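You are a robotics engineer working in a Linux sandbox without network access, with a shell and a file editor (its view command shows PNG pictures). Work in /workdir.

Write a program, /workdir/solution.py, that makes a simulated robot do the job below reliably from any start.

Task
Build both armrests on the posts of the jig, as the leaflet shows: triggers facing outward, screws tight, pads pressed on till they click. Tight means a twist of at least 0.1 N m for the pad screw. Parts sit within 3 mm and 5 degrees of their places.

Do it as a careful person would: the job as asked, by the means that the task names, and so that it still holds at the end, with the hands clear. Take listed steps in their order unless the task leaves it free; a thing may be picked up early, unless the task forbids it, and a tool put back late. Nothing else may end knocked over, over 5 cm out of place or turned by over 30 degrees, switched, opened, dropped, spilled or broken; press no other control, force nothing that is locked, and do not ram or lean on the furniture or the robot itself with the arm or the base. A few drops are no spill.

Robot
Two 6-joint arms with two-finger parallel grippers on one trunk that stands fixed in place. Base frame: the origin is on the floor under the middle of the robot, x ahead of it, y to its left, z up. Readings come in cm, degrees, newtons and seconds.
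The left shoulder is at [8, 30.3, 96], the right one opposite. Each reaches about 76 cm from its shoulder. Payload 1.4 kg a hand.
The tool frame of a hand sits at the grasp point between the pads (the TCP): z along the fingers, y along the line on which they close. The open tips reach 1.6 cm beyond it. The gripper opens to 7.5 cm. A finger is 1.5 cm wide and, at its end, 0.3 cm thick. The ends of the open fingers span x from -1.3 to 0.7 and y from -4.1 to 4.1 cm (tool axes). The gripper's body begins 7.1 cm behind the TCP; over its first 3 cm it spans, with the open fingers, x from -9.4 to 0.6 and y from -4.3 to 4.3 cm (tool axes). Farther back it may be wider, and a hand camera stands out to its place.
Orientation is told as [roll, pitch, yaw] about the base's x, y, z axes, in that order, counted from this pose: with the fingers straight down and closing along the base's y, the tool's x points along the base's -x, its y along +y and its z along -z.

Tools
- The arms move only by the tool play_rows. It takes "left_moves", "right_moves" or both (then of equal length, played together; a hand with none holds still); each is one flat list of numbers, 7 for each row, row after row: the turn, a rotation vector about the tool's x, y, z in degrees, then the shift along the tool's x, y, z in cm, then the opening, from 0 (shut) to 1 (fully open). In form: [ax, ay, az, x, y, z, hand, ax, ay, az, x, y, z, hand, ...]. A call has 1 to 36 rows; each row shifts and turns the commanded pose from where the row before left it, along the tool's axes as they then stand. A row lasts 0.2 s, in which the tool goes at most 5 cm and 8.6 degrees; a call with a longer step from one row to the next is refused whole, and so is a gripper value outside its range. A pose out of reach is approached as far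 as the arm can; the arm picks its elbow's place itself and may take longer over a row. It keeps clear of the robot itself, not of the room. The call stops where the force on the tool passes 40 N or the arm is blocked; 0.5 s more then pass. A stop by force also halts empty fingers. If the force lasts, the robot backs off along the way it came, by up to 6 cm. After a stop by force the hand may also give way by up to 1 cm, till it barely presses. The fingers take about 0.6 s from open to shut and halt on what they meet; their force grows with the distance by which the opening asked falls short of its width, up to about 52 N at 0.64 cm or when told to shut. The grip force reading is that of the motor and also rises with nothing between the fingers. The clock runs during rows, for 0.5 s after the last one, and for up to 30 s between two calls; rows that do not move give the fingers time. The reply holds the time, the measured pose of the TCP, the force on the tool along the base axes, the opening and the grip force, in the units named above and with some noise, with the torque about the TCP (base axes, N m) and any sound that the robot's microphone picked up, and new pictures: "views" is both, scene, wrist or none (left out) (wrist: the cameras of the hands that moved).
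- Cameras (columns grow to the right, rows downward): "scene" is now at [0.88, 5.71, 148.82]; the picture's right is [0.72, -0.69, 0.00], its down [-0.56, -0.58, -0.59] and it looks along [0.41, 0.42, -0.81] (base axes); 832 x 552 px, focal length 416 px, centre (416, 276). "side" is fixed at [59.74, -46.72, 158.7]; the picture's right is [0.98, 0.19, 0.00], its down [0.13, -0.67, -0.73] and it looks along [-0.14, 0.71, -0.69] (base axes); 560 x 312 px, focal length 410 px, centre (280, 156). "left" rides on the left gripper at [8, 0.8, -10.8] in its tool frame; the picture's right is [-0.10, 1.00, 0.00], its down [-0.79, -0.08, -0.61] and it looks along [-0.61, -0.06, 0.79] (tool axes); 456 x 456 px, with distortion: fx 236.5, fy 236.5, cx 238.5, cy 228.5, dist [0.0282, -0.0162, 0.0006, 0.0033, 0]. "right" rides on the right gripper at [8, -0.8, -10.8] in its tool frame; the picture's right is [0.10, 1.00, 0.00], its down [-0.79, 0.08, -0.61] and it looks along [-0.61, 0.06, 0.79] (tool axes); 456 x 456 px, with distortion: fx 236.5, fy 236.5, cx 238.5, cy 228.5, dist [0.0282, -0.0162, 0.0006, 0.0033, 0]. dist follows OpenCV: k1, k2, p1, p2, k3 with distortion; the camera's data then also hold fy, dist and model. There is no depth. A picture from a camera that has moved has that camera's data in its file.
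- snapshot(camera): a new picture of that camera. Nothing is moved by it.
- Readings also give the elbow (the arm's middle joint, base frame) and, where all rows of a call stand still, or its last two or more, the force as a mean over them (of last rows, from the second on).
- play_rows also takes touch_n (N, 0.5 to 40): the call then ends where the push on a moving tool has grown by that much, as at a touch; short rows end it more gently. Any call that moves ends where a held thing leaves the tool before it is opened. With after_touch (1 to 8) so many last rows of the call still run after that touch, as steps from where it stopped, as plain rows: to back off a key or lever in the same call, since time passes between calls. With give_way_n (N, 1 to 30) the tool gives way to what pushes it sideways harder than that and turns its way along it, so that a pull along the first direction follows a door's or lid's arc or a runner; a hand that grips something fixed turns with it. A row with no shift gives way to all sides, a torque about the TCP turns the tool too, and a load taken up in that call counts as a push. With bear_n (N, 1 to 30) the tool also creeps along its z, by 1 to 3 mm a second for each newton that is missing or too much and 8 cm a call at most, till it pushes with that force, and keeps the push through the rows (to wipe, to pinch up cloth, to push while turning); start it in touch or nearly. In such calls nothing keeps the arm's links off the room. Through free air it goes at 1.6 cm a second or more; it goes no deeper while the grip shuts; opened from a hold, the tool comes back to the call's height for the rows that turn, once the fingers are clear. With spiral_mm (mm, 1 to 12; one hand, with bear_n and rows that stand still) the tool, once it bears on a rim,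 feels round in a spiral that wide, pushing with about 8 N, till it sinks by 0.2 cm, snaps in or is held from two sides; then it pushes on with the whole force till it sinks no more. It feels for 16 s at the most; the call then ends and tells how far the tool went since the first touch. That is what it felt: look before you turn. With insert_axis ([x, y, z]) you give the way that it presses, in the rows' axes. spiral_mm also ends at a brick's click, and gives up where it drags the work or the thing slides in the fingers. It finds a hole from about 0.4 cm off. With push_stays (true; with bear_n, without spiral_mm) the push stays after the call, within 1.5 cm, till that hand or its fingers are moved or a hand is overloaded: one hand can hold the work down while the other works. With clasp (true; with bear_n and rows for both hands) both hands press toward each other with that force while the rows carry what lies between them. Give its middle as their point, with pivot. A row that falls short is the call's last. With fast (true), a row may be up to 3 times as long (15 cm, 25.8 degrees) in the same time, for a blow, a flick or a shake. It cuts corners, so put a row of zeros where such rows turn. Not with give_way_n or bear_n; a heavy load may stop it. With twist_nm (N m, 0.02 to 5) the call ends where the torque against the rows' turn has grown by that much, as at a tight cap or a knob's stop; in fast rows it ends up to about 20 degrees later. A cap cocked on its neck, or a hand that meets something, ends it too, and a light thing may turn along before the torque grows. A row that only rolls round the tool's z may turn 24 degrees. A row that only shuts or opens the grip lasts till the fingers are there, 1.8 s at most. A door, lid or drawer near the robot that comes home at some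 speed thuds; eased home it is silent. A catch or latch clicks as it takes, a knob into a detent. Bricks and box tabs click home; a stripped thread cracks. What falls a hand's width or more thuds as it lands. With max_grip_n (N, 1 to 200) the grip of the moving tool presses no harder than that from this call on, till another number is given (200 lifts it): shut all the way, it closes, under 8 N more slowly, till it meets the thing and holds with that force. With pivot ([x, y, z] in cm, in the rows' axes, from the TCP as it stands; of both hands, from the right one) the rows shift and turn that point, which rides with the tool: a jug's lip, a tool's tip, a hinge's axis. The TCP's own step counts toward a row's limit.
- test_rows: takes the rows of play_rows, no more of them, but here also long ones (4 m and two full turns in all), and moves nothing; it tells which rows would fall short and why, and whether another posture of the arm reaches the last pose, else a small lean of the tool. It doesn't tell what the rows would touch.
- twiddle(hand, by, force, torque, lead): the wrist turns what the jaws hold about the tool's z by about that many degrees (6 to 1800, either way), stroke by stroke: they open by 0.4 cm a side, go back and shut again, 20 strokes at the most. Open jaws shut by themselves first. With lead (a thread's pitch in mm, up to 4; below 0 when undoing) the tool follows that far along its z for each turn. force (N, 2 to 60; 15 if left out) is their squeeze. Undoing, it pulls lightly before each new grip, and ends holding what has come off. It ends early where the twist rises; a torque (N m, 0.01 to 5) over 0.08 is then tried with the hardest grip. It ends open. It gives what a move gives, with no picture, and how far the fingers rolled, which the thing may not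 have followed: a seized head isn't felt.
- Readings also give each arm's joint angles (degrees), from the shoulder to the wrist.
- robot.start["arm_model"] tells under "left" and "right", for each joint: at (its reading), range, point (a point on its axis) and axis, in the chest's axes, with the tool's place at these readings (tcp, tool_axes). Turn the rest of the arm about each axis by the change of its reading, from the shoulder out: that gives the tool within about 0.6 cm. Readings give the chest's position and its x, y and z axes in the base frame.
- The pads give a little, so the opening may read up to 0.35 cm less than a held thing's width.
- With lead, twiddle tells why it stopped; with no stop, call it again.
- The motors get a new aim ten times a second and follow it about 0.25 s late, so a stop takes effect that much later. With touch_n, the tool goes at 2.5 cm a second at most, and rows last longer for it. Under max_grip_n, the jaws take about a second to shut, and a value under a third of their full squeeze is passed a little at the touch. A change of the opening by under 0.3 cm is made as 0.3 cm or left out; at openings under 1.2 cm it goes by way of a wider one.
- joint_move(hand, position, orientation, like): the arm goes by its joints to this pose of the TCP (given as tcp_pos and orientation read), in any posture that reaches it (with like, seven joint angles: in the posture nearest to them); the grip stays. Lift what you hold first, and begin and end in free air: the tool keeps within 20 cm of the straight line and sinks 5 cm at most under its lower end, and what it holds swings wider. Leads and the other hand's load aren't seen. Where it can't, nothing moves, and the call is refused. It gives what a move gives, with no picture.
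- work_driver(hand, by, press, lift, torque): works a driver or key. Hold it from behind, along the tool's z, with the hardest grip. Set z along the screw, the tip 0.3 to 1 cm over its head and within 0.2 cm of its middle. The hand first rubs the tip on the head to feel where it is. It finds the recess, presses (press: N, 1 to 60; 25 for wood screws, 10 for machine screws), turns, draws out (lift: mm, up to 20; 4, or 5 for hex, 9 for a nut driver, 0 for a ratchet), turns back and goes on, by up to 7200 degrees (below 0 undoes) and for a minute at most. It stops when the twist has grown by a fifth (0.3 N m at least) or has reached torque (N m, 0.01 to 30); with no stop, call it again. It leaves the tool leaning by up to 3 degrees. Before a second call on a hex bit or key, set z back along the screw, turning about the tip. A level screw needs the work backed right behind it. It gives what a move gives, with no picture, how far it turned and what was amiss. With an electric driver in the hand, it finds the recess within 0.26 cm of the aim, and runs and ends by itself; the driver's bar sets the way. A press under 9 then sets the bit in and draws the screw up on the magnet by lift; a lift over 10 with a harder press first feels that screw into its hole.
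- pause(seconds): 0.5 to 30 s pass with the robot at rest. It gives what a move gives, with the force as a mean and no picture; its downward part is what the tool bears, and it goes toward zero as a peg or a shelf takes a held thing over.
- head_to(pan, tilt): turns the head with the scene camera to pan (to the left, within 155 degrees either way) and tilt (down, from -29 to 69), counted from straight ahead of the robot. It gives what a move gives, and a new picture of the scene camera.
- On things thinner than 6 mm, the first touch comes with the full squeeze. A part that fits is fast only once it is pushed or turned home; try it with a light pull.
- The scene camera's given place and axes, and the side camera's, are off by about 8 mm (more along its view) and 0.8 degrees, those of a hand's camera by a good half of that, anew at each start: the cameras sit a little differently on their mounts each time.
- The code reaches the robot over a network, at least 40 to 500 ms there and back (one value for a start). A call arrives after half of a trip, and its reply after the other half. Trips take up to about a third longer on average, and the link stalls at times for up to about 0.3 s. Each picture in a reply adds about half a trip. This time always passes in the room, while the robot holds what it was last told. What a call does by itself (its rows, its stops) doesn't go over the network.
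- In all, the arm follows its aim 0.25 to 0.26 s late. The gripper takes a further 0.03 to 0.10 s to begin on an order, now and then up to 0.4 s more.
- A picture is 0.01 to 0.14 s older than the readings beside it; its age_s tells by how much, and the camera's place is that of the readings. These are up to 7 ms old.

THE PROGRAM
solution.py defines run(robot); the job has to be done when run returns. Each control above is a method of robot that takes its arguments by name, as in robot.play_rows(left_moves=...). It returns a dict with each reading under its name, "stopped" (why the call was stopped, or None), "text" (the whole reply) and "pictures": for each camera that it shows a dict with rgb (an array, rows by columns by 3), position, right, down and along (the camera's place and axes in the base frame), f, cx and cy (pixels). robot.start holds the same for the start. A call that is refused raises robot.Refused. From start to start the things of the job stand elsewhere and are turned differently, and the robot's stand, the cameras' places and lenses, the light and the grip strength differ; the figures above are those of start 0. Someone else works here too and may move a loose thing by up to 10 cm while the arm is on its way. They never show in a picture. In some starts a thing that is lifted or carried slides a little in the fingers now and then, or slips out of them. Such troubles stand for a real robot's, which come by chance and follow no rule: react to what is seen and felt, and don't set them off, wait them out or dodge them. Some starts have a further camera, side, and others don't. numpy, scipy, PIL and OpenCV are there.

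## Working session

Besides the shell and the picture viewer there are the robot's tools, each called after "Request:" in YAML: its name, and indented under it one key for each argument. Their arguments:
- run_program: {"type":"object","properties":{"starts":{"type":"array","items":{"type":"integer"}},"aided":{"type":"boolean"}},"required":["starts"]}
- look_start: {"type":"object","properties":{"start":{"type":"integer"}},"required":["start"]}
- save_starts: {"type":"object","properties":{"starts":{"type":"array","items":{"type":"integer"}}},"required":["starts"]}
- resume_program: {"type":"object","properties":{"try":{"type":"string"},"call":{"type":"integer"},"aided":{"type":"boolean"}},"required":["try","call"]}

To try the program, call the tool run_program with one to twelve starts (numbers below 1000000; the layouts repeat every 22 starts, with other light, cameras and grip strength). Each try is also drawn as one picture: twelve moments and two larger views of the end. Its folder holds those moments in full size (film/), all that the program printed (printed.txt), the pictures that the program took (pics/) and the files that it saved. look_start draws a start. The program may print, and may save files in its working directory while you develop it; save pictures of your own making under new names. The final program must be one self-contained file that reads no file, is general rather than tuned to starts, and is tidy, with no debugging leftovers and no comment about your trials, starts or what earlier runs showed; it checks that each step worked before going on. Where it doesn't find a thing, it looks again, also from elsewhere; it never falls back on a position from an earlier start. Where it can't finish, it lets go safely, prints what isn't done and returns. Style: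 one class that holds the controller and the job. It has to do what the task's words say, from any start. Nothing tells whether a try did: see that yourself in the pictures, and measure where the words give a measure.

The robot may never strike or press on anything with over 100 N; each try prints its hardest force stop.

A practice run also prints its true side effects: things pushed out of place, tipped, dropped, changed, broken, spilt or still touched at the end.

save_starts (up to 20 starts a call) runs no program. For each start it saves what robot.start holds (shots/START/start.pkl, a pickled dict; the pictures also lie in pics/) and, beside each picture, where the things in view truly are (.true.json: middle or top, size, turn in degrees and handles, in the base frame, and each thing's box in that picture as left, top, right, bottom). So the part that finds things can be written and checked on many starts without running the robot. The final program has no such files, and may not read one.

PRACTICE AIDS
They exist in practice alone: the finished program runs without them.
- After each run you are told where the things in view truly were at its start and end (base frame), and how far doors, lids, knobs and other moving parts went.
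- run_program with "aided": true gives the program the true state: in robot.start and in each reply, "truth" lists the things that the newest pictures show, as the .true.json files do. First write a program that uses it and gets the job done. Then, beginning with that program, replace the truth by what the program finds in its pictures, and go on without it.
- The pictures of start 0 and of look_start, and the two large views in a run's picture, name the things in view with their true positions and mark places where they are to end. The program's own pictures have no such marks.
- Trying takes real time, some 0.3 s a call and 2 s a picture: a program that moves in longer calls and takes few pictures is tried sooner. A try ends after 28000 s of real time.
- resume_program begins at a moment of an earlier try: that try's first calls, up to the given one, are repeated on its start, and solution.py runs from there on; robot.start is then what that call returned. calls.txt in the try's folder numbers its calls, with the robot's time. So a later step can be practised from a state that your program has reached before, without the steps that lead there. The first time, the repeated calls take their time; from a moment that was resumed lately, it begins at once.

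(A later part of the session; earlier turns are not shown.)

View /workdir/v/b.png

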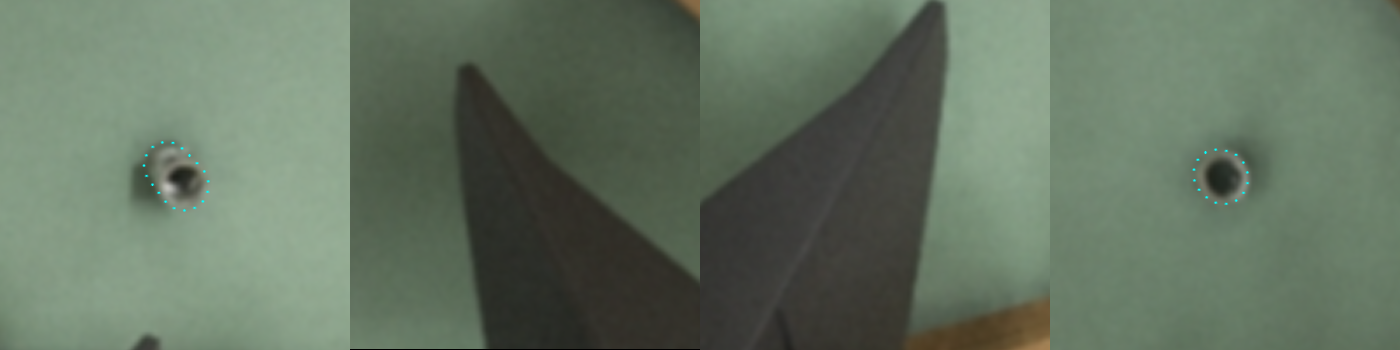

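```bash
cd /workdir; cat > sm.sh <<'E'
#!/bin/bash
# sm.sh run : short summary
grep -E "MOVE|INSERTED|TROUBLE|GATHER|FAILED|clutter|TIGHT|stopped|END|Trouble|Error|DONE|tipped|CHECKPOINT (inv|tight)" runs/$1/notes.txt | sed -E 's/ (False|True) \[.*//; s/the commanded pose.*//' | cut -c1-${2:-110} | awk '{printf "%s | ", $0} /INSERTED|TROUBLE|END/ {printf "\n"}'
E
chmod +x sm.sh; ./sm.sh 053_start7 | head -24; echo; ./sm.sh 053_start12
```

```text
45 clutter 0.27 -1.80 | 47 clutter 0.06 6.50 | 47 CHECKPOINT inventory t=246 real=177 | 47 GATHER screw [65 -10] 1.34 inf | 48 MOVE screw [65 -10] right 5.91 None | 62 MOVE column [50 -24] right 0.11 (-1, 'column') | 91 INSERTED column 0.87 [0.03 -0.05] | 
93 MOVE column [47 11] left 4.31 None | 111 MOVE column [29 -3.58] right 1.11 (1, 'column') | 148 INSERTED column 0.87 [0.03 -0.03] | 
151 MOVE trigger [34 2.84] right 2.36 (-1, 'trigger') | 246 INSERTED trigger 0.91 [0.04 0.07] | 
249 MOVE trigger [30 -32] right 6.61 None | 270 MOVE trigger [29 -3.74] left 3.41 (1, 'trigger') | 300 INSERTED trigger 0.86 [0.04 0.06] | 
302 MOVE spring [46 1.21] right 2.09 (-1, 'spring') | 345 INSERTED spring 1.00 [0.06 0.05] | 
347 MOVE spring [56 12] left 2.81 (1, 'spring') | 367 INSERTED spring 0.96 [0.10 0.11] | 
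369 clutter 0.23 -1.70 | 369 MOVE plate [57 20] left 4.91 None | 380 tipped 0.77 [44 19 81] | 382 !! stopped stopped in row 15 (left hand): the held thing left the tool;  | 382 TROUBLE the left arm was stopped: stopped in row 15 (left hand): the held thing left the tool;  | 
393 clutter 0.06 6.50 | 393 MOVE plate [55 -33] right 1.66 (-1, 'plate') | 472 INSERTED plate 0.89 [0.09 0.03] | 
475 clutter 0.10 1.30 | 475 MOVE plate [28 -3.77] right 5.42 None | 484 tipped 0.52 [30 -0.60 80] | 499 MOVE plate [45 -32] right 2.40 (1, 'plate') | 580 INSERTED plate 0.95 [0.07 0.04] | 
582 MOVE screw [32 25] left 3.34 (1, -3.6) | 622 INSERTED screw 0.59 [0.09 0.64] | 
624 MOVE screw [30 11] left 3.34 (1, 3.6) | 668 INSERTED screw 0.73 [0.14 0.82] | 
670 MOVE screw [43 15] right 5.17 (-1, 3.6) | 706 INSERTED screw 0.79 [0.04 0.75] | 
708 MOVE screw [28 20] left 3.43 (-1, -3.6) | 872 INSERTED screw 0.64 [0.12 0.78] | 
929 !! stopped None ['heard: click'] | 934 TIGHT 1 -3.60 | 960 !! stopped None ['heard: click'] | 965 TIGHT 1 3.60 | 987 !! stopped None ['heard: click'] | 992 TIGHT -1 3.60 | 1024 !! stopped None ['heard: click'] | 1029 TIGHT -1 -3.60 | 1051 CHECKPOINT tight t=2580 real=2518 | 1053 MOVE pad [53 37] left 3.40 (1, 'pad') | 1054 TROUBLE the pad is no longer where it was | 
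1062 MOVE pad [56 -45] right 0.75 (-1, 'pad') | 1092 INSERTED pad 0.97 [0.14 0.20] | 
1102 !! stopped None ['heard: snap'] | 1106 MOVE pad [53 37] left 3.64 (1, 'pad') | 1107 TROUBLE the pad is no longer where it was | 
1115 MOVE pad [53 37] left 3.54 (1, 'pad') | 1116 TROUBLE the pad is no longer where it was | 
1124 MOVE pad [53 37] left 3.29 (1, 'pad') | 1125 TROUBLE the pad is no longer where it was | 
1133 MOVE pad [53 37] left 3.65 (1, 'pad') | 1134 TROUBLE the pad is no longer where it was | 
1142 MOVE pad [53 37] left 3.68 (1, 'pad') | 1143 TROUBLE the pad is no longer where it was | 
1151 MOVE pad [53 37] left 3.33 (1, 'pad') | 1152 TROUBLE the pad is no longer where it was | 
1160 MOVE pad [53 37] left 3.54 (1, 'pad') | 1161 TROUBLE the pad is no longer where it was | 
1170 MOVE pad [53 37] left 3.58 (1, 'pad') | 1171 TROUBLE the pad is no longer where it was | 
1179 MOVE pad [53 37] left 3.45 (1, 'pad') | 1180 TROUBLE the pad is no longer where it was | 

65 CHECKPOINT inventory t=348 real=269 | 65 GATHER spring [71 -20] 2.34 inf | 66 MOVE spring [71 -20] right 5.94 None | 89 MOVE column [50 34] left 3.82 None | 103 MOVE column [27 -0.85] right 0.51 (-1, 'column') | 131 INSERTED column 0.89 [0.02 -0.03] | 
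131 TROUBLE no free way for the left arm | 
137 MOVE column [41 -27] right 4.95 None | 152 MOVE column [35 3.11] right 1.53 (1, 'column') | 185 INSERTED column 0.89 [0.02 -0.03] | 
188 MOVE trigger [29 -30] right 2.90 (-1, 'trigger') | 196 TROUBLE no free way for the left arm | 
210 MOVE trigger [48 -27] right 2.80 (-1, 'trigger') | 244 INSERTED trigger 0.93 [0.06 0.07] | 
246 MOVE trigger [36 15] left 6.98 None | 269 MOVE trigger [28 -1.00] right 3.63 (1, 'trigger') | 293 INSERTED trigger 0.88 [0.06 0.04] | 
295 MOVE spring [50 -19] right 3.06 (1, 'spring') | 334 INSERTED spring 0.87 [0.10 0.10] | 
336 MOVE spring [27 11] right 2.05 (-1, 'spring') | 374 INSERTED spring 0.78 [0.02 0.04] | 
377 MOVE plate [55 -37] right 1.82 (-1, 'plate') | 414 INSERTED plate 0.93 [0.04 0.05] | 
416 clutter 0.05 6.50 | 416 MOVE plate [58 11] right 3.24 (1, 'plate') | 488 INSERTED plate 0.94 [0.13 0.04] | 
490 MOVE screw [38 -9.02] right 3.48 (-1, 3.6) | 513 INSERTED screw 0.59 [0.09 0.55] | 
516 MOVE screw [57 -35] right 6.74 None | 528 MOVE screw [54 -29] right 6.43 None | 543 MOVE screw [27 -25] right 6.31 None | 565 MOVE screw [27 -33] right 3.18 (-1, -3.6) | 604 INSERTED screw 0.62 [0.01 0.72] | 
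607 MOVE screw [28 -25] right 3.43 (1, -3.6) | 654 INSERTED screw 0.68 [0.32 0.61] | 
662 MOVE screw [46 11] left 3.89 (1, 3.6) | 903 TROUBLE the screw does not go in | 
905 FAILED C.py", line 2083, in mount_all |     raise Trouble('the %s cannot be brought to a place' % arm.held.kind) | devb.Trouble: the screw cannot be brought to a place | 905 END t=2449 real=2185 cpu=268 | 
```

```bash
cd /workdir; cat > t72.py <<'E'
from off2 import *
for run,st,i in (('053_start1','column130',140),('053_start12','column131',131),('053_start12','column185',196)):
    D,L=loadrun(run,st);restore(D,L,i,[])
    for a in D.arms.values(): print(run,i,a.name,D.joints(a),D.clearance(a,D.joints(a),7.5),D.clearance(a,D.joints(a),7.5,partner=False),D.clearance(a,PARKED,7.5),D.tool(a)[:3,3])
print(PARKED,LIMITS.T)
E
python3 t72.py; grep -E "^105[34] " runs/053_start7/notes.txt | cut -c1-150; grep -E "^(13[0-2]|19[4-6]) " runs/053_start12/notes.txt | cut -c1-100;python3 ov.py 053_start7 3 1054 1107; cp v/a.png v/b.png
```

```text
053_start1 140 left [-115.29   11.24   72.28   61.96   89.71   -0.24] 9.96233104977753 9.96233104977753 9.617537847594653 [-14.04  66.67 108.54]
053_start1 140 right [ 24.33  42.24  59.61  52.73 100.81  22.07] 8.281203109593141 8.281203109593141 25.086103988272285 [ 51.19 -10.12  92.94]
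053_start12 131 left [  51.4    61.67   75.47  -18.8    99.55 -112.12] -0.22771726819390636 2.103578780697248 8.599899373646892 [ 52.31 -17.66  85.38]
053_start12 131 right [10.97 41.22 71.43 36.61 96.43 11.16] -0.22771726819390636 2.177687932672607 24.791785164956664 [ 56.97 -19.86  88.84]
053_start12 196 left [-115.98   11.7    72.37   61.76   88.64   -0.44] 8.571106278608713 8.571106278608713 8.510505672118313 [-14.73  66.28 108.23]
053_start12 196 right [ 8.73 45.34 62.74 40.62 95.12  8.79] 2.254600821989403 2.254600821989403 24.900846956377393 [ 59.12 -21.37  89.73]
[-115.   12.   72.   62.   90.    0.] [[-140.  -85.   16.  -85.    5. -115.]
 [ 165.  115.  172.   85.  175.  115.]]
1053 stock [53 37] [('pad', 53, 37, 0.8)]
1053 MOVE pad [53 37] left 3.40 (1, 'pad') False [-16 50 91 23 44 -68] [36 52 61 25 115 26]
1054 pre-grasp [0.00] [0.00 0.00 0.00] [0.00 0.00 0.00 0.00 0.00 0.00]
1054 TROUBLE the pad is no longer where it was
131 inspected [86 0.91 192 0.88] [0.00 -0.01 -0.03 -0.12 -0.03 0.14]
131 INSERTED column 0.89 [0.02 -0.03]
131   truth col(60.6 -20.0 81.7 y-90 t0)
131 CHECKPOINT column131 t=559 real=509
131 TROUBLE no free way for the left arm
194 gripped [-0.00 0.03 -0.01 -0.06 0.08 -0.00] 4.80 27.90
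196 TROUBLE no free way for the left arm
```

View /workdir/v/b.png

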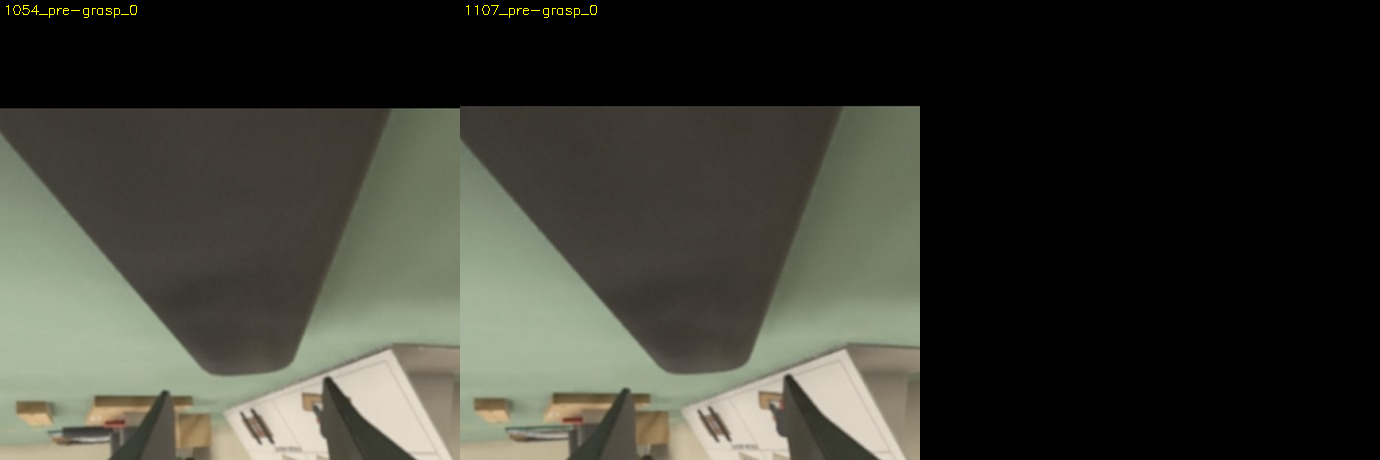

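```bash
cd /workdir; grep -n -A42 "^def outline_points" src/b3_vision.py | cut -c1-170; awk '$1>=158 && $1<=246' runs/053_start7/notes.txt | grep -E "hover|probed|down" | cut -c1-70 | paste - - | column -t -s$'\t'
```

```text
98:def outline_points(view, item, others):
99-    """Points along the visible outlines of a body's pieces, with the outward normals in the picture."""
100-    eye, pose = world(view.camera), world(item)
101-    local = inv(eye) @ pose
102-    points, normals, sources, shadows = [np.zeros((0, 3))], [np.zeros((0, 2))], [np.zeros((0, 4))], []
103-    for index, part in enumerate(MODELS[item.kind]):
104-        corners = apply(local, part.points)
105-        if not part.outline or corners[:, 2].min() < 1.5:
106-            continue
107-        flat_corners = corners[:, :2] / corners[:, 2:] * view.focal
108-        ring = cv2.convexHull(flat_corners.astype(np.float32), returnPoints=False)[:, 0]
109-        ring = np.r_[ring, ring[0]]
110-        sides = np.diff(flat_corners[ring], axis=0)
111-        if part.outline == 'rim':
112-            shadows.append((index, flat_corners[ring[:-1]], unit(sides)[:, ::-1] * [1, -1]))
113-        ends = np.r_[0, np.cumsum(norm(sides))]
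114-        if ends[-1] < 12:
115-            continue
116-        count = int(np.clip(ends[-1] / 3, 8, 6 * np.sqrt(ends[-1])))
117-        at = (np.arange(count) + 0.5) * ends[-1] / count
118-        before, k, after = (np.searchsorted(ends, (at + d) % ends[-1], 'right') - 1 for d in (-1.2, 0, 1.2))
119-        smooth = (unit(sides[before]) * unit(sides[after])).sum(1) > 0.55
120-        share = ((at - ends[k]) / (ends[k + 1] - ends[k]))[:, None]
121-        points.append((part.points[ring[k]] * (1 - share) + part.points[ring[k + 1]] * share)[smooth])
122-        normals.append((unit(sides[k])[:, ::-1] * [1, -1])[smooth])
123-        sources.append(np.c_[np.full(count, index), ring[k], ring[k + 1], share][smooth])
124-    points, normals, sources = map(np.vstack, (points, normals, sources))
125-    seen = apply(local, points)
126-    uv = pixels(view, seen)
127-    keep = (uv > 2).all(1) & (uv < np.array(view.rgb.shape[1::-1]) - 3).all(1)
128-    outside = seen[:, :2] / seen[:, 2:] * view.focal + normals
129-    for _, corners, outward in shadows:
130-        keep &= ~np.isin(sources[:, 0], [index for index, *_ in shadows]) | (((outside[:, None] - corners) * outward).sum(2).max(1) > 0)
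131-    blockers = [(other, -0.04) for other in others] + [(part, -0.04 if part is item else 0.1) for part in view.robot_parts]
132-    keep[keep] = ~hidden(apply(pose, points[keep]), eye[:3, 3], blockers)
133-    return points[keep], normals[keep], uv[keep], sources[keep]
134-
135-
136-def edge_profiles(image, uv, normals, reach):
137-    """Edge strength along each normal, in steps of half a pixel from -reach to reach."""
138-    offsets = np.arange(-2 * reach - 1, 2 * reach + 2) / 2
139-    lines = uv[:, None] + normals[:, None] * offsets[:, None]
140-    across = normals[:, None, ::-1] * [1, -1]bash: column: command not found
```

```bash
cd /workdir; awk '$1>=400 && $1<=472' runs/053_start7/notes.txt | grep -E "hover|probed|down|laid" | cut -c1-70 | paste - - | column -t -s$'\t';  awk '$1>=708 && $1<=872' runs/053_start7/notes.txt | grep -E "MOVE|hover|probed|down|laid" | cut -c1-100 | paste - - | column -t -s$'\t'
```

```text
bash: column: command not found
bash: column: command not found
```

```bash
cd /workdir; cat > hv.sh <<'E'
#!/bin/bash
# hv.sh run from to
awk -v a=$2 -v b=$3 '$1>=a && $1<=b' runs/$1/notes.txt | grep -E "^[0-9]+ (hover|probed|down|laid|bit|pad |gripped|run)" | sed -E 's/ hover//; s/(-?)0\./\1./g' | awk '{printf "%s; ", $0} /probed|laid|bit|pad|down|grip|run/ {printf "\n"}'
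E
chmod +x hv.sh; ./hv.sh 053_start7 151 246; ./hv.sh 053_start7 393 472; grep "^708 MOVE" runs/053_start7/notes.txt;./hv.sh 053_start7 708 872
```

```text
159 gripped [.01 -.02 -.01 .16 -.67 -.12] 4.79 28.40; 
169 [-.14 .02 1.98] [2.92 .86 .15]; 175 [.10 -.08 1.88] [.32 -.12 .13]; 180 [-.02 .05 1.94] [.50 .29 .16]; 181 probed [-.01 -.09 1.57]; 
184 [-.03 .10 2.18] [-1.69 .07 .43]; 190 [-.10 .04 2.03] [2.45 .67 .23]; 194 [.02 .06 1.93] [.16 -.31 .02]; 195 probed [-.01 .15 1.66]; 
200 [-.02 .12 2.10] [.73 -.02 -.16]; 202 probed [.10 .08 1.64]; 
206 [-.04 .03 2.05] [-.17 .11 .51]; 212 [-.00 .11 2.02] [.33 .06 .20]; 217 probed [.01 .13 1.58]; 
226 [-.09 .17 2.14] [.42 -.00 -.26]; 227 probed [-.05 .12 1.66]; 
235 [.12 -.21 1.80] [-.74 -.10 -.13]; 238 [.04 -.04 1.92] [.45 .04 -.03]; 240 probed [.06 -.08 1.34]; 
242 down [.04 -.03 1.25]; 
399 gripped [-.04 .01 -.02 -.38 .58 .16] 3.94 38.70; 
412 [.14 .04 1.22] [.00 -.07 .05]; 415 [-.06 .12 1.23] [-.16 -.32 .04]; 416 probed [-.07 .10 .79]; 
420 [-.04 .07 1.24] [-.21 -.41 .13]; 421 probed [.08 -.14 .63]; 
425 [-.05 .07 1.28] [-.21 -.49 .11]; 426 probed [.04 -.18 .52]; 
430 [-.05 .01 .20] [.21 -.17 .15]; 437 laid [.13 .07]; 
440 [-.03 .04 .43] [.05 -.05 -.04]; 444 laid [.09 .09]; 
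448 [.01 -.04 .26] [-.06 .16 -.03]; 451 [-.07 -.01 .25] [-.13 -.15 .08]; 456 laid [.11 .08]; 
460 [-.05 -.00 .41] [.08 -.03 -.06]; 464 [-.02 .02 .42] [.00 .21 .03]; 468 laid [.10 .09]; 
468 down [-.02 .10 .06]; 
708 MOVE screw [28 20] left 3.43 (-1, -3.6) False [7.71 41 116 43 76 34] [45 51 70 4.69 94 3.45]
722 gripped [-.02 .03 .12 -.10 .29 .04] .95 27.10; 
734 [-.08 .16 1.80] [1.65 1.75 -.60]; 740 [.11 .09 2.12] [-.69 -.96 .08]; 743 probed [.35 .31 1.50]; 
749 [-.06 .03 1.60] [-.38 .71 -1.52]; 753 [.07 .08 1.62] [-.11 -.36 -2.13]; 754 probed [.20 .23 1.50]; 
762 [.01 -.02 1.59] [-.24 .12 -2.09]; 766 [.08 .08 1.74] [-1.61 -.11 -2.28]; 770 [.14 .12 1.69] [-1.31 -.97 -3.97]; 776 [.09 .12 1.97] [-.48 -.36 -1.45]; 779 probed [.19 .25 1.46]; 
785 [.18 -.09 1.59] [-1.28 .17 -2.59]; 789 [.13 .11 1.64] [.03 -.05 -3.28]; 791 probed [.26 .23 1.47]; 
795 [-.07 .02 1.66] [-.18 1.16 -2.17]; 798 [.00 .14 1.85] [.76 .59 -2.14]; 800 probed [.03 .16 1.27]; 
809 [-.06 .09 1.92] [1.82 .46 -1.61]; 813 [.21 -.08 1.99] [-1.94 -.79 -.26]; 819 [.11 .04 2.05] [1.00 -1.53 -1.90]; 823 [.14 -.06 1.80] [-1.23 -.87 -.58]; 825 probed [.40 .15 1.48]; 
831 [.05 .22 1.84] [-.10 -.22 -1.25]; 834 [.07 .14 1.72] [1.81 1.16 -1.69]; 838 [.18 .04 1.75] [-1.29 1.28 .17]; 841 [.15 .11 1.69] [-.73 .89 -.68]; 843 probed [.39 .30 1.46]; 
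850 [-.08 .16 1.83] [-.08 1.61 -.91]; 856 [.05 .06 2.06] [.35 -1.98 .85]; 862 [.21 .13 1.88] [.75 -.17 2.00]; 865 [-.06 -.04 1.65] [-.43 .29 2.96]; 868 probed [-.11 -.08 .72]; 
868 down [-.11 -.08 .72]; 
```

```bash
cd /workdir; cat > tr.py <<'E'
from off2 import *
# tr.py run state side name from to
run,st,side,name,i0,i1=sys.argv[1:7];D,L=loadrun(run,st)
post=[p for p in D.posts if p.side==int(side)][0];kind=name if name.isalpha() else 'screw'
seat=D.seats(kind,post,0 if name.isalpha() else float(name))[0];last=None
for i in range(int(i0),int(i1)+1):
    if L[i][0]=='snapshot': continue
    restore(D,L,i,[]);h=[h for h in L[i][3] if L[i][3][h]['held']]
    if not h: continue
    a=D.arms[h[0]];s=L[i][3][h[0]];tip=apply(inv(seat.host.pose)@D.tool(a)@s['grip'],PARTS[kind].marks[0])-apply(seat.offset,PARTS[kind].marks[0])
    rows=len(L[i][1].get(h[0]+'_moves',[]))//7
    print(i,rows,fmt(tip),'dq',fmt(s['read']-last['read']) if last else '','aim-q',fmt(s['aim']-s['read']),'V' if L[i+1][0]=='snapshot' else '');last=s
E
python3 tr.py 053_start7 screw872 -1 -3.6 728 756;  python3 ov.py 053_start7 4 740 753 798 865; cp v/a.png v/b.png
```

```text
728 8 [0.12 0.03 3.05] dq  aim-q [0.09 0.97 -0.22 0.10 0.34 -0.02] 
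729 8 [0.12 0.05 2.70] dq [-0.04 0.42 -0.02 -0.19 -0.19 -0.36] aim-q [0.09 0.89 -0.03 -0.36 0.15 0.02] 
730 8 [-0.03 0.01 1.43] dq [-0.11 1.17 0.15 -0.37 -0.25 -0.22] aim-q [0.21 -0.27 -0.17 0.01 0.21 0.10] 
731 8 [-0.04 -0.04 1.45] dq [0.09 -0.01 -0.16 0.34 -0.10 -0.09] aim-q [0.12 -0.15 -0.70 0.50 -0.15 -0.04] 
732 8 [0.08 0.06 1.85] dq [0.06 -0.06 -0.78 0.63 -0.04 0.03] aim-q [0.06 -0.09 0.06 -0.11 -0.12 -0.09] V
735 8 [0.13 0.09 2.77] dq [-0.04 -1.60 1.90 -2.02 0.04 1.54] aim-q [0.10 0.94 -0.00 -0.32 -0.09 0.14] 
736 8 [0.30 0.04 2.16] dq [-0.23 -0.04 2.43 -3.58 -0.91 -0.00] aim-q [-0.04 0.54 0.24 0.03 0.18 -0.22] 
737 8 [0.05 0.06 1.98] dq [-0.06 0.06 0.04 0.39 0.33 -0.30] aim-q [0.04 0.27 0.03 -0.19 0.03 0.15] 
738 8 [0.14 0.12 2.07] dq [0.05 -0.01 0.04 -0.38 -0.08 0.14] aim-q [-0.02 0.17 -0.01 0.17 -0.17 -0.14] V
741 6 [0.23 0.12 1.53] dq [0.01 0.78 -0.19 -0.33 -0.00 0.00] aim-q [-0.03 0.40 0.18 0.37 -0.03 -0.11] 
742 6 [0.35 0.23 1.54] dq [-0.11 0.18 -0.07 -0.47 -0.20 0.01] aim-q [0.08 0.45 0.25 0.84 0.17 -0.12] 
743 6 [0.42 0.29 1.50] dq [0.00 0.17 -0.12 -0.19 0.01 -0.01] aim-q [0.08 0.46 0.37 0.69 0.16 -0.11] 
744 6 [0.31 0.21 1.54] dq [-0.02 -0.32 0.32 0.09 0.01 -0.11] aim-q [0.10 -0.04 0.05 0.41 0.15 -0.00] 
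745 6 [0.24 0.15 1.65] dq [-0.01 -0.37 0.54 -0.33 -0.02 0.02] aim-q [0.11 0.08 -0.49 0.74 0.16 -0.02] 
746 6 [0.19 0.17 1.77] dq [0.14 -0.06 -0.34 0.59 0.17 0.08] aim-q [-0.04 -0.13 -0.15 -0.09 -0.00 -0.10] 
747 8 [0.08 -0.00 1.60] dq [-0.15 -0.02 -0.03 0.65 -0.49 -1.11] aim-q [0.12 -0.05 -0.12 -0.20 0.06 0.12] V
750 8 [0.21 0.16 1.86] dq [-0.05 -0.03 -0.08 -0.50 -0.40 -0.36] aim-q [0.17 -0.03 -0.04 0.16 0.05 -0.12] 
751 8 [0.15 0.10 1.66] dq [0.05 0.05 0.36 -0.24 -0.09 -0.31] aim-q [0.12 -0.08 -0.39 0.51 -0.08 0.04] V
754 6 [0.28 0.25 1.51] dq [-0.07 0.42 -0.25 -0.46 -0.07 0.00] aim-q [0.19 0.29 -0.14 0.56 0.05 0.00] 
755 6 [0.11 0.10 1.58] dq [0.09 -0.44 0.24 0.55 0.09 0.00] aim-q [0.10 0.07 -0.39 -0.05 -0.03 0.00] 
756 6 [0.19 0.18 2.21] dq [-0.09 -0.53 -0.08 0.03 -0.03 0.01] aim-q [0.19 0.28 -0.31 -0.08 -0.01 -0.00] 
```

View /workdir/v/b.png

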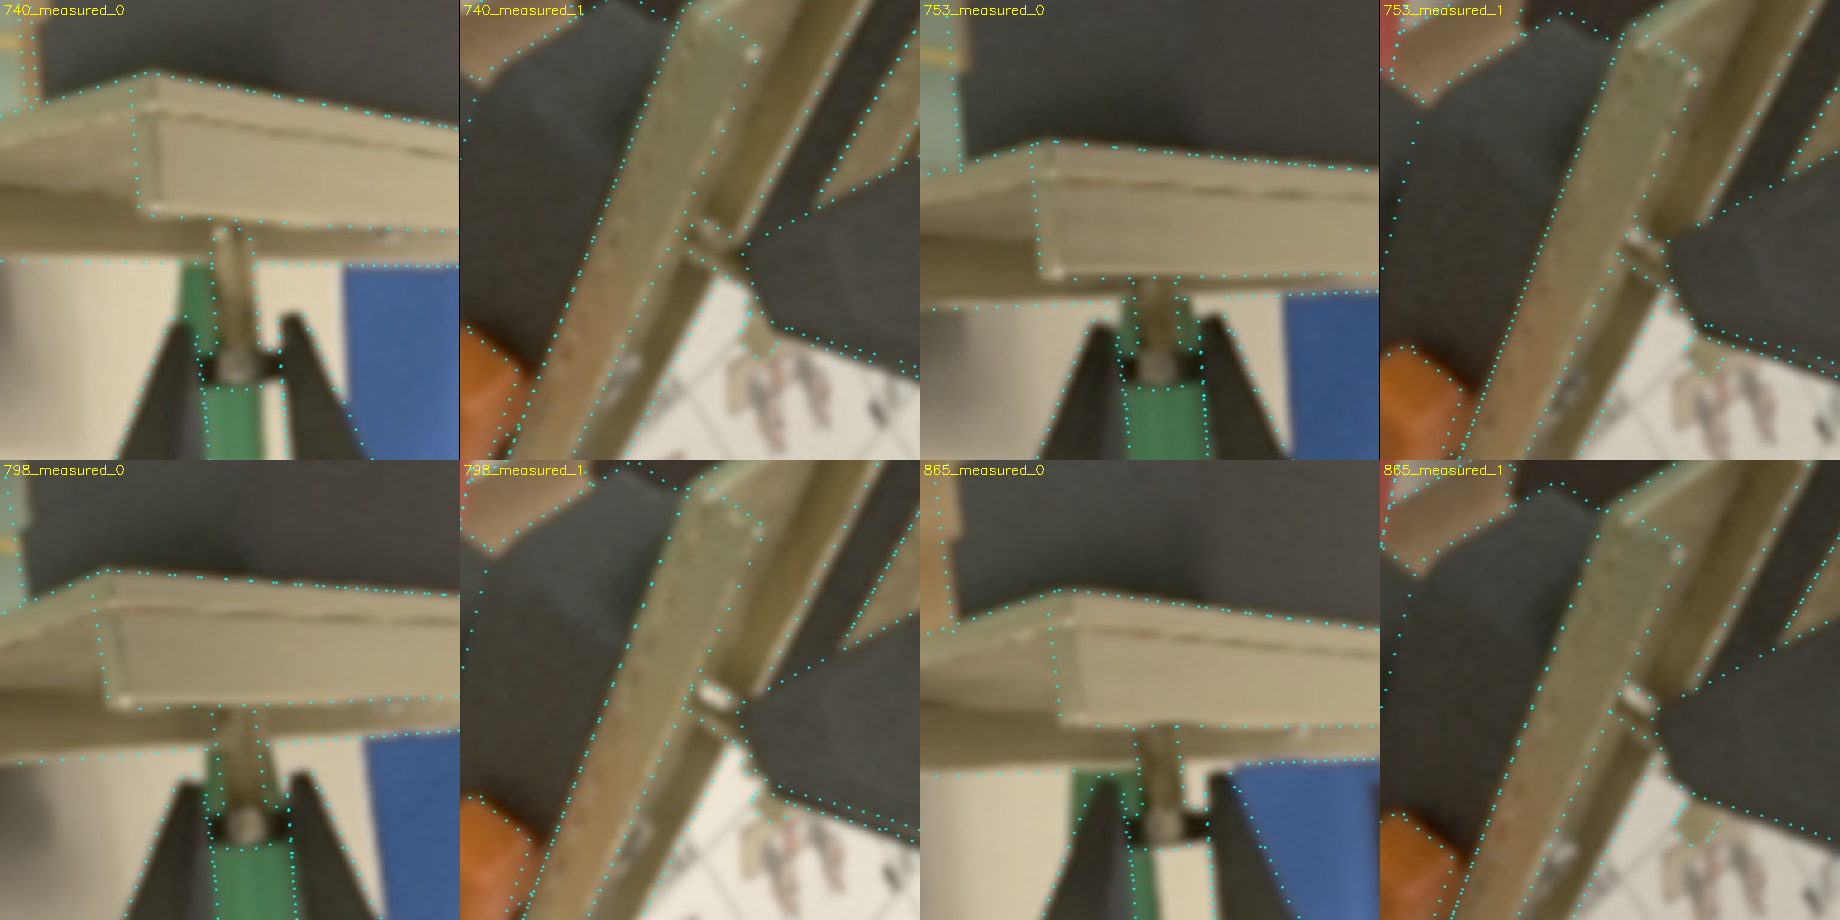

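```bash
cd /workdir; rm -rf src_v2; cp -r src src_v2; cat > p1.py <<'E'
from ed import *
between('a_geo.py','    levels = [1.55, 1.1, 0.6, 0, -0.9','    return np.vstack([beads([0.65','''    levels = np.r_[1.55, 1.1, np.arange(0.8, -1.4, -0.3), -1.8, -3.3, -4.5, -5.1, -6.6]
    known = [-5.1, -4.5, -3.3, -1.8, -0.9, 0, 1.55]
    backs = np.interp(levels, known, [-9.4, -7, -5, -3.3, -2.5, -1.75, -0.45])
    thick = np.interp(levels, known, [2.2, 2.0, 1.55, 1.1, 0.8, 0.55, 0.3])
''')
between('c_motion.py','        if partner:\n            theirs','    def outline(','''        if partner:
            gap = np.minimum(gap, self.apart(arm, q, self.joints(self.other(arm))))
        return gap

    def apart(self, arm, q, other_q):
        """Gap between the arm at joint angles q (..., 6) and the other arm at other_q."""
        ours, theirs = self.outline(arm, q)[..., None, :], self.outline(self.other(arm), other_q)
        return (norm(ours[..., :3] - theirs[:, :3]) - ours[..., 3] - theirs[:, 3]).min((-1, -2))

''')
sub('c_motion.py','''    def route(self, arm, goal):
        """Joint angles of a free way to goal, from two trees that grow toward each other."""''','''    def route(self, arm, goal, attempts=150, margin=2.5):
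        """Joint angles of a free way to goal, if need be from two trees that grow toward each other; None if none is found."""''')
sub('c_motion.py','''need = np.minimum(ends[0] - 0.1 + 0.25 * norm(tips[:-2] - tips[-2]), ends[1] - 0.1 + 0.25 * norm(tips[:-2] - tips[-1]))
            return (self.clearance(arm, q, opening) >= np.minimum(need, 2.5)).all()''','''need = (ends - 0.25 / margin + 0.1 * margin * norm(tips[:-2, None] - tips[-2:])).min(1)
            return (self.clearance(arm, q, opening) >= np.minimum(need, margin)).all()''')
sub('c_motion.py','for attempt in range(600):','for attempt in range(attempts):')
sub('c_motion.py',"        raise Trouble('no free way for the %s arm' % arm.name)\n","        return None\n")
sub('c_motion.py','''        way = self.route(arm, goal)
        before =''','''        way = self.route(arm, goal)
        if way is None:
            way = self.route(arm, goal, 150, 1.5) or self.route(arm, goal, 300, 0.8)
            if way is None:
                raise Trouble('no free way for the %s arm' % arm.name)
            self.note('NARROW', arm.name, self.joints(arm), goal)
            corners = [self.joints(arm)] + way
            way = [q for a, b in zip(corners, way) for q in np.linspace(a, b, int(2 + norm(b - a) / 3))[1:]]
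        before =''')
between('c_motion.py','    def probe(','    def hoist(','''    def probe(self, arm, point, depth, clear):
        """Lower a point of the tool by depth, or till it rests on something and the wrist yields. The first part of the way is clear."""
        sunk, extra, wrist = 0, 0, arm.read[3:5]
        for _ in range(7):
            sunk += self.dip(arm, point, depth - sunk + extra)
            yielded = abs(arm.read[3:5] - wrist).max()
            self.note('  probe', depth, sunk, extra, arm.read[3:5] - wrist, arm.friction[1])
            if yielded > (0.22 if sunk > clear else 0.5):
                return
            if extra == 0 and not clear < sunk < depth:
                self.learn(arm)
            else:
                extra += 0.2
            if sunk > depth - 0.1 or extra > 0.9:
                return

''')
between('d_look.py','    def park(','    # ------------------------------------------------------------ the bench','''    def park(self, *arms):
        """Swing arms out of the way; where one hems the other in, that one goes first."""
        arms = [arm for arm in arms if abs(self.joints(arm) - PARKED).max() > 8]
        if arms and self.apart(arms[0], self.joints(arms[0]), self.joints(self.other(arms[0]))) < 8 and not self.route(arms[0], PARKED, 20):
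            arms = [self.other(arms[0]), arms[0]]
        for arm in arms:
            self.travel(arm, PARKED)

''')
sub('d_look.py','good = share > 0.68 and score + share > 1.15','good = share > 0.55 and score + share > 1.12')
sub('d_look.py','for _ in range(1 + thing.sure):','for _ in range(1 + (thing.sure or thing.score > 0.4)):')
between('f_job.py','    def post_observer(','    def measure(','''    def post_observer(self, arm, seat):
        """Bring the other hand's camera to where it best adds to what this hand's camera tells of the held part."""
        observer, part, marks = self.other(arm), arm.held, np.array(PARTS[arm.held.kind].marks)
        observer.opening = FULL_OPENING
        hands, parts = self.robot_bodies()
        parts = [piece for piece in parts if hands[arm.name] in lineage(piece)]

        def telling(viewer, q):
            camera = body('block', forward(viewer, q) @ viewer.mount)
            blockers = [piece for piece in parts if piece.kind != 'camera' or viewer is observer]
            return information(Record(**{**vars(viewer.lens), 'camera': camera, 'robot_parts': blockers}), part, self.things)

        def doubt(q):
            covariance = np.linalg.inv(own + telling(observer, q))
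            levers = np.vstack([np.c_[np.eye(3), np.radians(np.cross(np.eye(3), mark)).T] for mark in marks])
            return np.diag(levers @ covariance @ levers.T) @ np.tile([1, 1, 0.3], len(marks))

        own = telling(arm, self.joints(arm)) + np.diag(np.array([0.3, 0.3, 0.3, 4, 4, 4]) ** -2.0)
        for near, far in ((13, 22), (20, 34)):
            options, rays = self.viewpoints(observer, apply(world(part), marks.mean(0)), near, far, clear=False)
            steep = unit(rays)[:, 2]
            good = (steep > 0.2) & (norm(options - self.joints(observer)) > 25)
            for height in (seat.part.stand, seat.part.entry + 3.5):
                good &= self.apart(observer, options, inverse(arm, self.over(arm, seat, height))) > 1.5
            merits = [doubt(q) * (1 + 6 * max(seat.part.steep - rise, 0)) for q, rise in zip(options[good][:70], steep[good])]
            for goal in options[good][np.argsort(merits)[:25 * (len(merits) > 3)].astype(int)]:
                if self.route(observer, goal, 0):
                    self.travel(observer, goal)
                    return

''')
sub('f_job.py','self.post_observer(arm, arm.held)','self.post_observer(arm, seat)')
sub('f_job.py','''        for aside in SEARCH:
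            self.hover(arm, seat, part.mouth''','''        for aside in self.feel_about(arm, seat):
            self.hover(arm, seat, part.mouth''')
sub('f_job.py','''        for aside in SEARCH:
            self.hover(arm, seat, seat.part.mouth''','''        for aside in self.feel_about(arm, seat):
            self.hover(arm, seat, seat.part.mouth''')
sub('f_job.py','''    def enter(self, arm, seat):''','''    def feel_about(self, arm, seat):
        """Places round a seat's middle to try in turn; every few tries the onlooking camera moves to a new spot."""
        for count, aside in enumerate(SEARCH):
            if count % 3 == 2:
                self.post_observer(arm, seat)
                self.measure(arm, seat.host)
            yield aside

    def enter(self, arm, seat):''')
sub('b1_shapes.py','''SEARCH = [(0, 0)] * 3 + [(r * np.cos(a), r * np.sin(a)) for r, a in zip(0.04 * np.sqrt(np.arange(2, 16)), 2.4 * np.arange(14))]''','''SEARCH = [(0, 0)] * 4 + [(r * np.cos(a), r * np.sin(a)) for r, a in zip(0.04 * np.sqrt(np.arange(3, 13)), 2.4 * np.arange(10))]''')
sub('b1_shapes.py','squeeze=30, distance=19):','squeeze=30, distance=19, steep=0.3):')
sub('b1_shapes.py','''sees it best"""''','''sees it best
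    steep: the sine of the angle from above at which its seat should be watched"""''')
sub('b1_shapes.py','turn=5, distance=18),','turn=5, distance=18, steep=0.65),')
sub('b1_shapes.py','aim=0.06, turn=5),','aim=0.06, turn=5, steep=0.5),')
sub('b1_shapes.py',"[grasp(pinch(0, y, 0.8, h, t), 5.4, 0.3 * abs(y)) for y in (-3, 0, 3) for h in ACROSS for t in TILTS],","[grasp(pinch(0, y, 0.8, h, t), 5.4, 0.3 * abs(y)) for y in (-3, 0, 3) for h in ACROSS for t in TILTS],")
# pick: skip check if unseen
sub('f_job.py','''            share = fit([(view, part)], others + [part], (4, 3, 2, 2), 5)[0, 1]
            options.append((share, world(part), view.hand.step))''','''            seen, share = fit([(view, part)], others + [part], (4, 3, 2, 2), 5)[0]
            options.append((share if seen > 5 else 0.5, world(part), view.hand.step))''')
sub('f_job.py','''        arm.held, arm.grip, arm.grip_width = thing, from_step(miss * [1, 0, 1, 0, 1, 0]) @ inv(grasp.pose), grasp.width
''','''        arm.held, arm.grip, arm.grip_width = thing, from_step(miss * [1, 0, 1, 0, 1, 0]) @ inv(grasp.pose), grasp.width
        arm.first_grip = arm.grip
''')
sub('f_job.py','''        stages = self.staging_poses(arm.held)
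        self.put_down(arm, stages[self.best_pose(arm, shift(z=0.3) @ stages, 3.2)])
''','''        """Put what the hand holds back on the table, with the hand turned as it was at the pick."""
        stages = self.staging_poses(arm.held)
        spheres = box_beads(BOXES[arm.held.kind])
        now, then = (place_beads(stages[0] @ inv(arm.first_grip) @ grip, spheres)[:, 2].min() for grip in (arm.grip, arm.first_grip))
        stages, arm.grip = shift(z=max(then - now, 0)) @ stages, arm.first_grip
        self.put_down(arm, stages[self.best_pose(arm, shift(z=0.3) @ stages, 3.2)])
''')
sub('e_plan.py','''        options = picks + puts + (0 if direct else np.inf)
''','''        picks += self.random.uniform(0, min(0.6 * self.setbacks, 2), len(picks))
        options = picks + puts + (0 if direct else np.inf)
''')
sub('c_motion.py','self.things, self.sounds, self.posts, self.driver = [], [], [], None\n','self.things, self.sounds, self.posts, self.doubtful, self.begun = [], [], [], [], set()\n        self.driver, self.setbacks = None, 0\n')
sub('g_main.py','''        for kind in ('pad', 'column', 'plate', 'trigger', 'spring'):
            self.locate(kind, 2)
''','''        for kind in ('pad', 'column', 'plate', 'trigger', 'spring'):
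            self.locate(kind, 2)
''')
sub('g_main.py','self.attempt(lambda: self.carry(*self.look_at(thing), False))','self.carry(*self.look_at(thing), False)')
between('g_main.py','    def attempt(','    def free_hands(','')
between('g_main.py','    def mount_all(','    def tighten(','''    def mount(self, kind):
        if kind not in self.begun:
            self.gather(kind)
            self.begun.add(kind)
        self.carry(*self.find(kind))

    def press_pad(self, post):
        self.press_home(post.parts['pad'])
        post.tight.add('pad')

''')
between('g_main.py','    def tighten(',None,'''    def tighten(self):
        """Drive home all screws that are not yet tight."""
        screws = [(post, hole) for post in self.posts for hole in holes(post) if hole not in post.tight]
        arm = self.draw_driver([self.seats('bit', *screw) for screw in screws])
        for post, hole in screws:
            for _ in range(3):
                seats = self.seats('bit', post, hole)
                seat = seats[self.best_pose(arm, [seat.host.pose @ seat.offset for seat in seats], seats[0].part.entry + 1.5)]
                self.set_bit(arm, seat)
                if self.run_screw(arm, seat):
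                    post.tight.add(hole)
                    self.note('TIGHT', post.side, hole)
                    break
            else:
                raise Trouble('a screw does not come tight')
        self.stow_driver(arm)

    def to_do(self):
        """What is left of the job, in the leaflet's order: for each step its name and the action that takes it further."""
        steps = []
        for kind in STEPS:
            if kind == 'pad':
                steps += [('tighten the screws', self.tighten)] * any(set(holes(post)) - post.tight for post in self.posts)
                steps += [('press a pad home', partial(self.press_pad, post)) for post in self.posts if 'pad' in set(post.parts) - post.tight]
            if self.open_seats(kind):
                steps.append(('mount a %s' % kind, partial(self.mount, kind)))
        return steps

    def progress(self):
        return sum(len(post.parts) + len(post.tight) for post in self.posts)

    def build(self):
        if not self.posts:
            self.set_up()
            self.checkpoint('setup')
        if not self.begun:
            self.take_inventory()
            self.checkpoint('inventory')
        best, idle = 0, 0
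        while self.to_do():
            name, action = self.to_do()[0]
            try:
                action()
            except Trouble as trouble:
                print('Setback while trying to %s: %s' % (name, trouble))
                self.note('TROUBLE', trouble)
                self.setbacks += 1
                self.free_hands()
                self.survey()
            self.checkpoint('%04d' % self.n)
            idle += 1
            if self.progress() > best:
                best, idle, self.setbacks = self.progress(), 0, 0
            if idle > 12 or self.setbacks > 7:
                raise Trouble('failed to ' + name)
        self.park(*self.arms.values())
''')
E
python3 p1.py; head -12 src/a_geo.py; grep -n "^def body" -A6 src/b3_vision.py
```

```text
import itertools

import cv2
import numpy as np
from scipy.ndimage import median_filter
from scipy.optimize import least_squares
from scipy.spatial import ConvexHull
from scipy.spatial.transform import Rotation


class Record:
    """Named values; two records are equal only if they are the same one."""
4:def body(kind, pose, parent=None, sigma=None):
5-    """Something with a pose, given in its parent's frame; sigma says how far a fit may shift and turn it."""
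6-    return Record(kind=kind, pose=pose, usual=pose, parent=parent, sigma=sigma, step=np.zeros(6), loose=False, sure=False, tries=0)
7-
8-
9-def world(item):
10-    pose = item.pose @ from_step(item.step) if item.step.any() else item.pose
```

```bash
cd /workdir; python3 - <<'E'
from ed import *
sub('a_geo.py','import itertools\n','import itertools\nfrom functools import partial\n')
s=open('devb.py').read()
s=s.replace("        d=super().call(control,**k);s.n+=1\n","        if s.robot is not R0:\n            lim=json.load(open('/workdir/dev.json'))\n            if time.time()-s.t0>lim['real'] or s.troubles>lim['troubles']: raise Halt('dev limit')\n        d=super().call(control,**k);s.n+=1\n")
s=s.replace("class Dev(ArmrestBuilder):\n","import json\nclass Halt(Exception): pass\nclass R0: start={}\nclass Dev(ArmrestBuilder):\n    troubles=0\n")
s=s.replace("        print(s.n,*map(fmt,a),file=s.out)\n","        print(s.n,*map(fmt,a),file=s.out);s.troubles+=a[0]=='TROUBLE'\n")
s=s.replace("'t0','reply')","'t0','reply','troubles')")
open('devb.py','w').write(s)
s=open('full.py').read()
s=s.replace("    except Exception:","    except Halt: D.note('HALTED')\n    except Exception:")
open('full.py','w').write(s)
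E
echo '{"real":2400,"troubles":2}' > dev.json
cat > sm.py <<'E'
import sys,glob,re
# compact summary of runs
for d in sorted(sum((glob.glob('runs/%s'%a) or glob.glob('runs/%s_*'%a) for a in sys.argv[1:]),[]),key=lambda d:(d[:8],int(d.split('start')[-1]))):
    out=[];L=open(d+'/notes.txt').read().split('\n');m0=0;dips=0
    for k,l in enumerate(L):
        w=l.split()
        if len(w)<2 or not w[0].isdigit(): continue
        n=w[0]
        if w[1]=='MOVE':
            m0=int(n);dips=0;arm='L' if ' left ' in l else 'R'
            if ' None ' in l: out.append('%s>%s'%(w[2][:2],'~'*(' True ' in l)))
        elif w[1] in('probed','bit','pad'): dips+=1
        elif w[1]=='INSERTED':
            sh,a,b=[float(x) for x in re.findall(r'-?[\d.]+',l.split(w[2])[1])[:3]]
            odd=sh<(0.5 if w[2]=='screw' else 0.75) or a>dict(screw=.2,pad=.2).get(w[2],.11)
            out.append('%s%s%d/%d%s'%(w[2][:2],arm,dips,int(n)-m0,'(@%s %.2f %.2f %.2f)'%(n,sh,a,b) if odd else ''));dips=0
        elif w[1]=='TIGHT': out.append('T%d'%dips);dips=0
        elif w[1]=='GATHER': out.append('G')
        elif w[1]=='NARROW': out.append('N@'+n)
        elif w[1]=='tipped': out.append('tip@'+n)
        elif w[1]=='TROUBLE': out.append('\n   !!%s %s\n  '%(n,' '.join(w[2:])[:90]))
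        elif w[1]=='!!' and w[3]!='None' : out.append('stop@%s(%s)'%(n,' '.join(w[3:])[15:70]))
        elif w[1]=='!!' and 'click' not in l: out.append('%s@%s'%(w[-1].strip("']"),n))
        elif w[1]=='CHECKPOINT' and w[2]=='inventory': out.append('inv%s'%n)
        elif w[1]=='FAILED': out.append('\n   FAILED@%s %s'%(n,' / '.join(x.strip() for x in L[k+1:] if x.strip() and not x[0].isdigit() and '^' not in x and '~' not in x)[-260:]))
        elif w[1] in('HALTED','DONE'): out.append(w[1])
        elif w[1]=='END': out.append('@'+' '.join([n]+w[2:]))
    print(d[5:].replace('_start','_')+':',*out)
E
python3 sm.py 053; python3 -c "
from off2 import *
D,L=loadrun('053_start1','screw529');D.setbacks=0
import time
for t in D.loose('screw'):
    t0=time.time();m=D.choose_move(t,D.open_seats('screw'));print(m.arm.name,m.cost,m.seat and (m.seat.post.side,m.seat.name),inverse(m.arm,m.target@m.grasp.pose),time.time()-t0)
"
```

```text
053_1: inv77 coL1/32 co> 
   !!140 no free way for the left arm
   
   !!162 no free way for the left arm
   
   !!187 no free way for the left arm
   
   !!212 no free way for the left arm
   
   !!231 no free way for the left arm
   coR1/34 trR1/23 tr> trL1/20 spR1/28 spL1/32 plR1/57 plL1/34 scL1/24 thud@876 scL14/348(@880 0.25 0.11 0.54) sc> 
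   !!883 no free way for the left arm
   sc>~ sc> sc> scR1/28 scR1/41 
   !!1109 a screw does not come tight
   
   !!1265 a screw does not come tight
   
   !!1422 a screw does not come tight
   
   FAILED@1447 File "/workdir/full.py", line 9, in run / try: D.build();D.note('DONE') / File "/tmp/SRC.py", line 2126, in build / raise Trouble('the screws could not be tightened') / devb.Trouble: the screws could not be tightened @1447 t=3738 real=4081 cpu=419
053_7: inv47 G sc>~ coR1/29 co> coR1/37 trR6/95 tr> trL1/30 spR1/43 spL1/20 pl> tip@380 stop@382(15 (left hand): the held thing left the tool; the comma) 
   !!382 the left arm was stopped: stopped in row 15 (left hand): the held thing left the tool; the
   plR3/79 pl> tip@484 plR1/81 scL1/40 scL1/44 scR1/36 scL8/164 T1 T1 T1 T1 
   !!1054 the pad is no longer where it was
   paR1/30 snap@1102 
   !!1107 the pad is no longer where it was
   
   !!1116 the pad is no longer where it was
   
   !!1125 the pad is no longer where it was
   
   !!1134 the pad is no longer where it was
   
   !!1143 the pad is no longer where it was
   
   !!1152 the pad is no longer where it was
   
   !!1161 the pad is no longer where it was
   
   !!1171 the pad is no longer where it was
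   
   !!1180 the pad is no longer where it was
   
   !!1189 the pad is no longer where it was
   
   !!1199 the pad is no longer where it was
   
   !!1208 the pad is no longer where it was
   
   FAILED@1212 l.py", line 9, in run / try: D.build();D.note('DONE') / File "/tmp/SRC.py", line 2128, in build / self.mount_all('pad') / File "/tmp/SRC.py", line 2087, in mount_all / raise Trouble('a %s could not be mounted' % kind) / devb.Trouble: a pad could not be mounted @1212 t=3216 real=2967 cpu=301
053_12: inv65 G sp> co> coR1/28 
   !!131 no free way for the left arm
   co> coR1/33 
   !!196 no free way for the left arm
   trR2/34 tr> trR1/24 spR2/39 spR1/38 plR1/37 plR1/72(@488 0.94 0.13 0.04) scR1/23 sc>~ sc> sc> scR1/39 scR2/47(@654 0.68 0.32 0.61) 
   !!903 the screw does not go in
   
   FAILED@905  set_aside / self.put_down(arm, stages[self.best_pose(arm, shift(z=0.3) @ stages, 3.2)]) / File "/tmp/SRC.py", line 1510, in best_pose / raise Trouble('the %s cannot be brought to a place' % arm.held.kind) / devb.Trouble: the screw cannot be brought to a place @905 t=2449 real=2185 cpu=268
right 6.30095239615671 None [56.08 60.1  64.86 49.35 89.7  -3.78] 5.064911842346191
left 7.144783031719989 None [ 54.1   38.69 110.09   1.14  86.89  -4.7 ] 5.164422035217285
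right 8.116374575365727 None [ 54.97  37.84 119.52 -18.96  86.8   -3.71] 6.180289030075073
```

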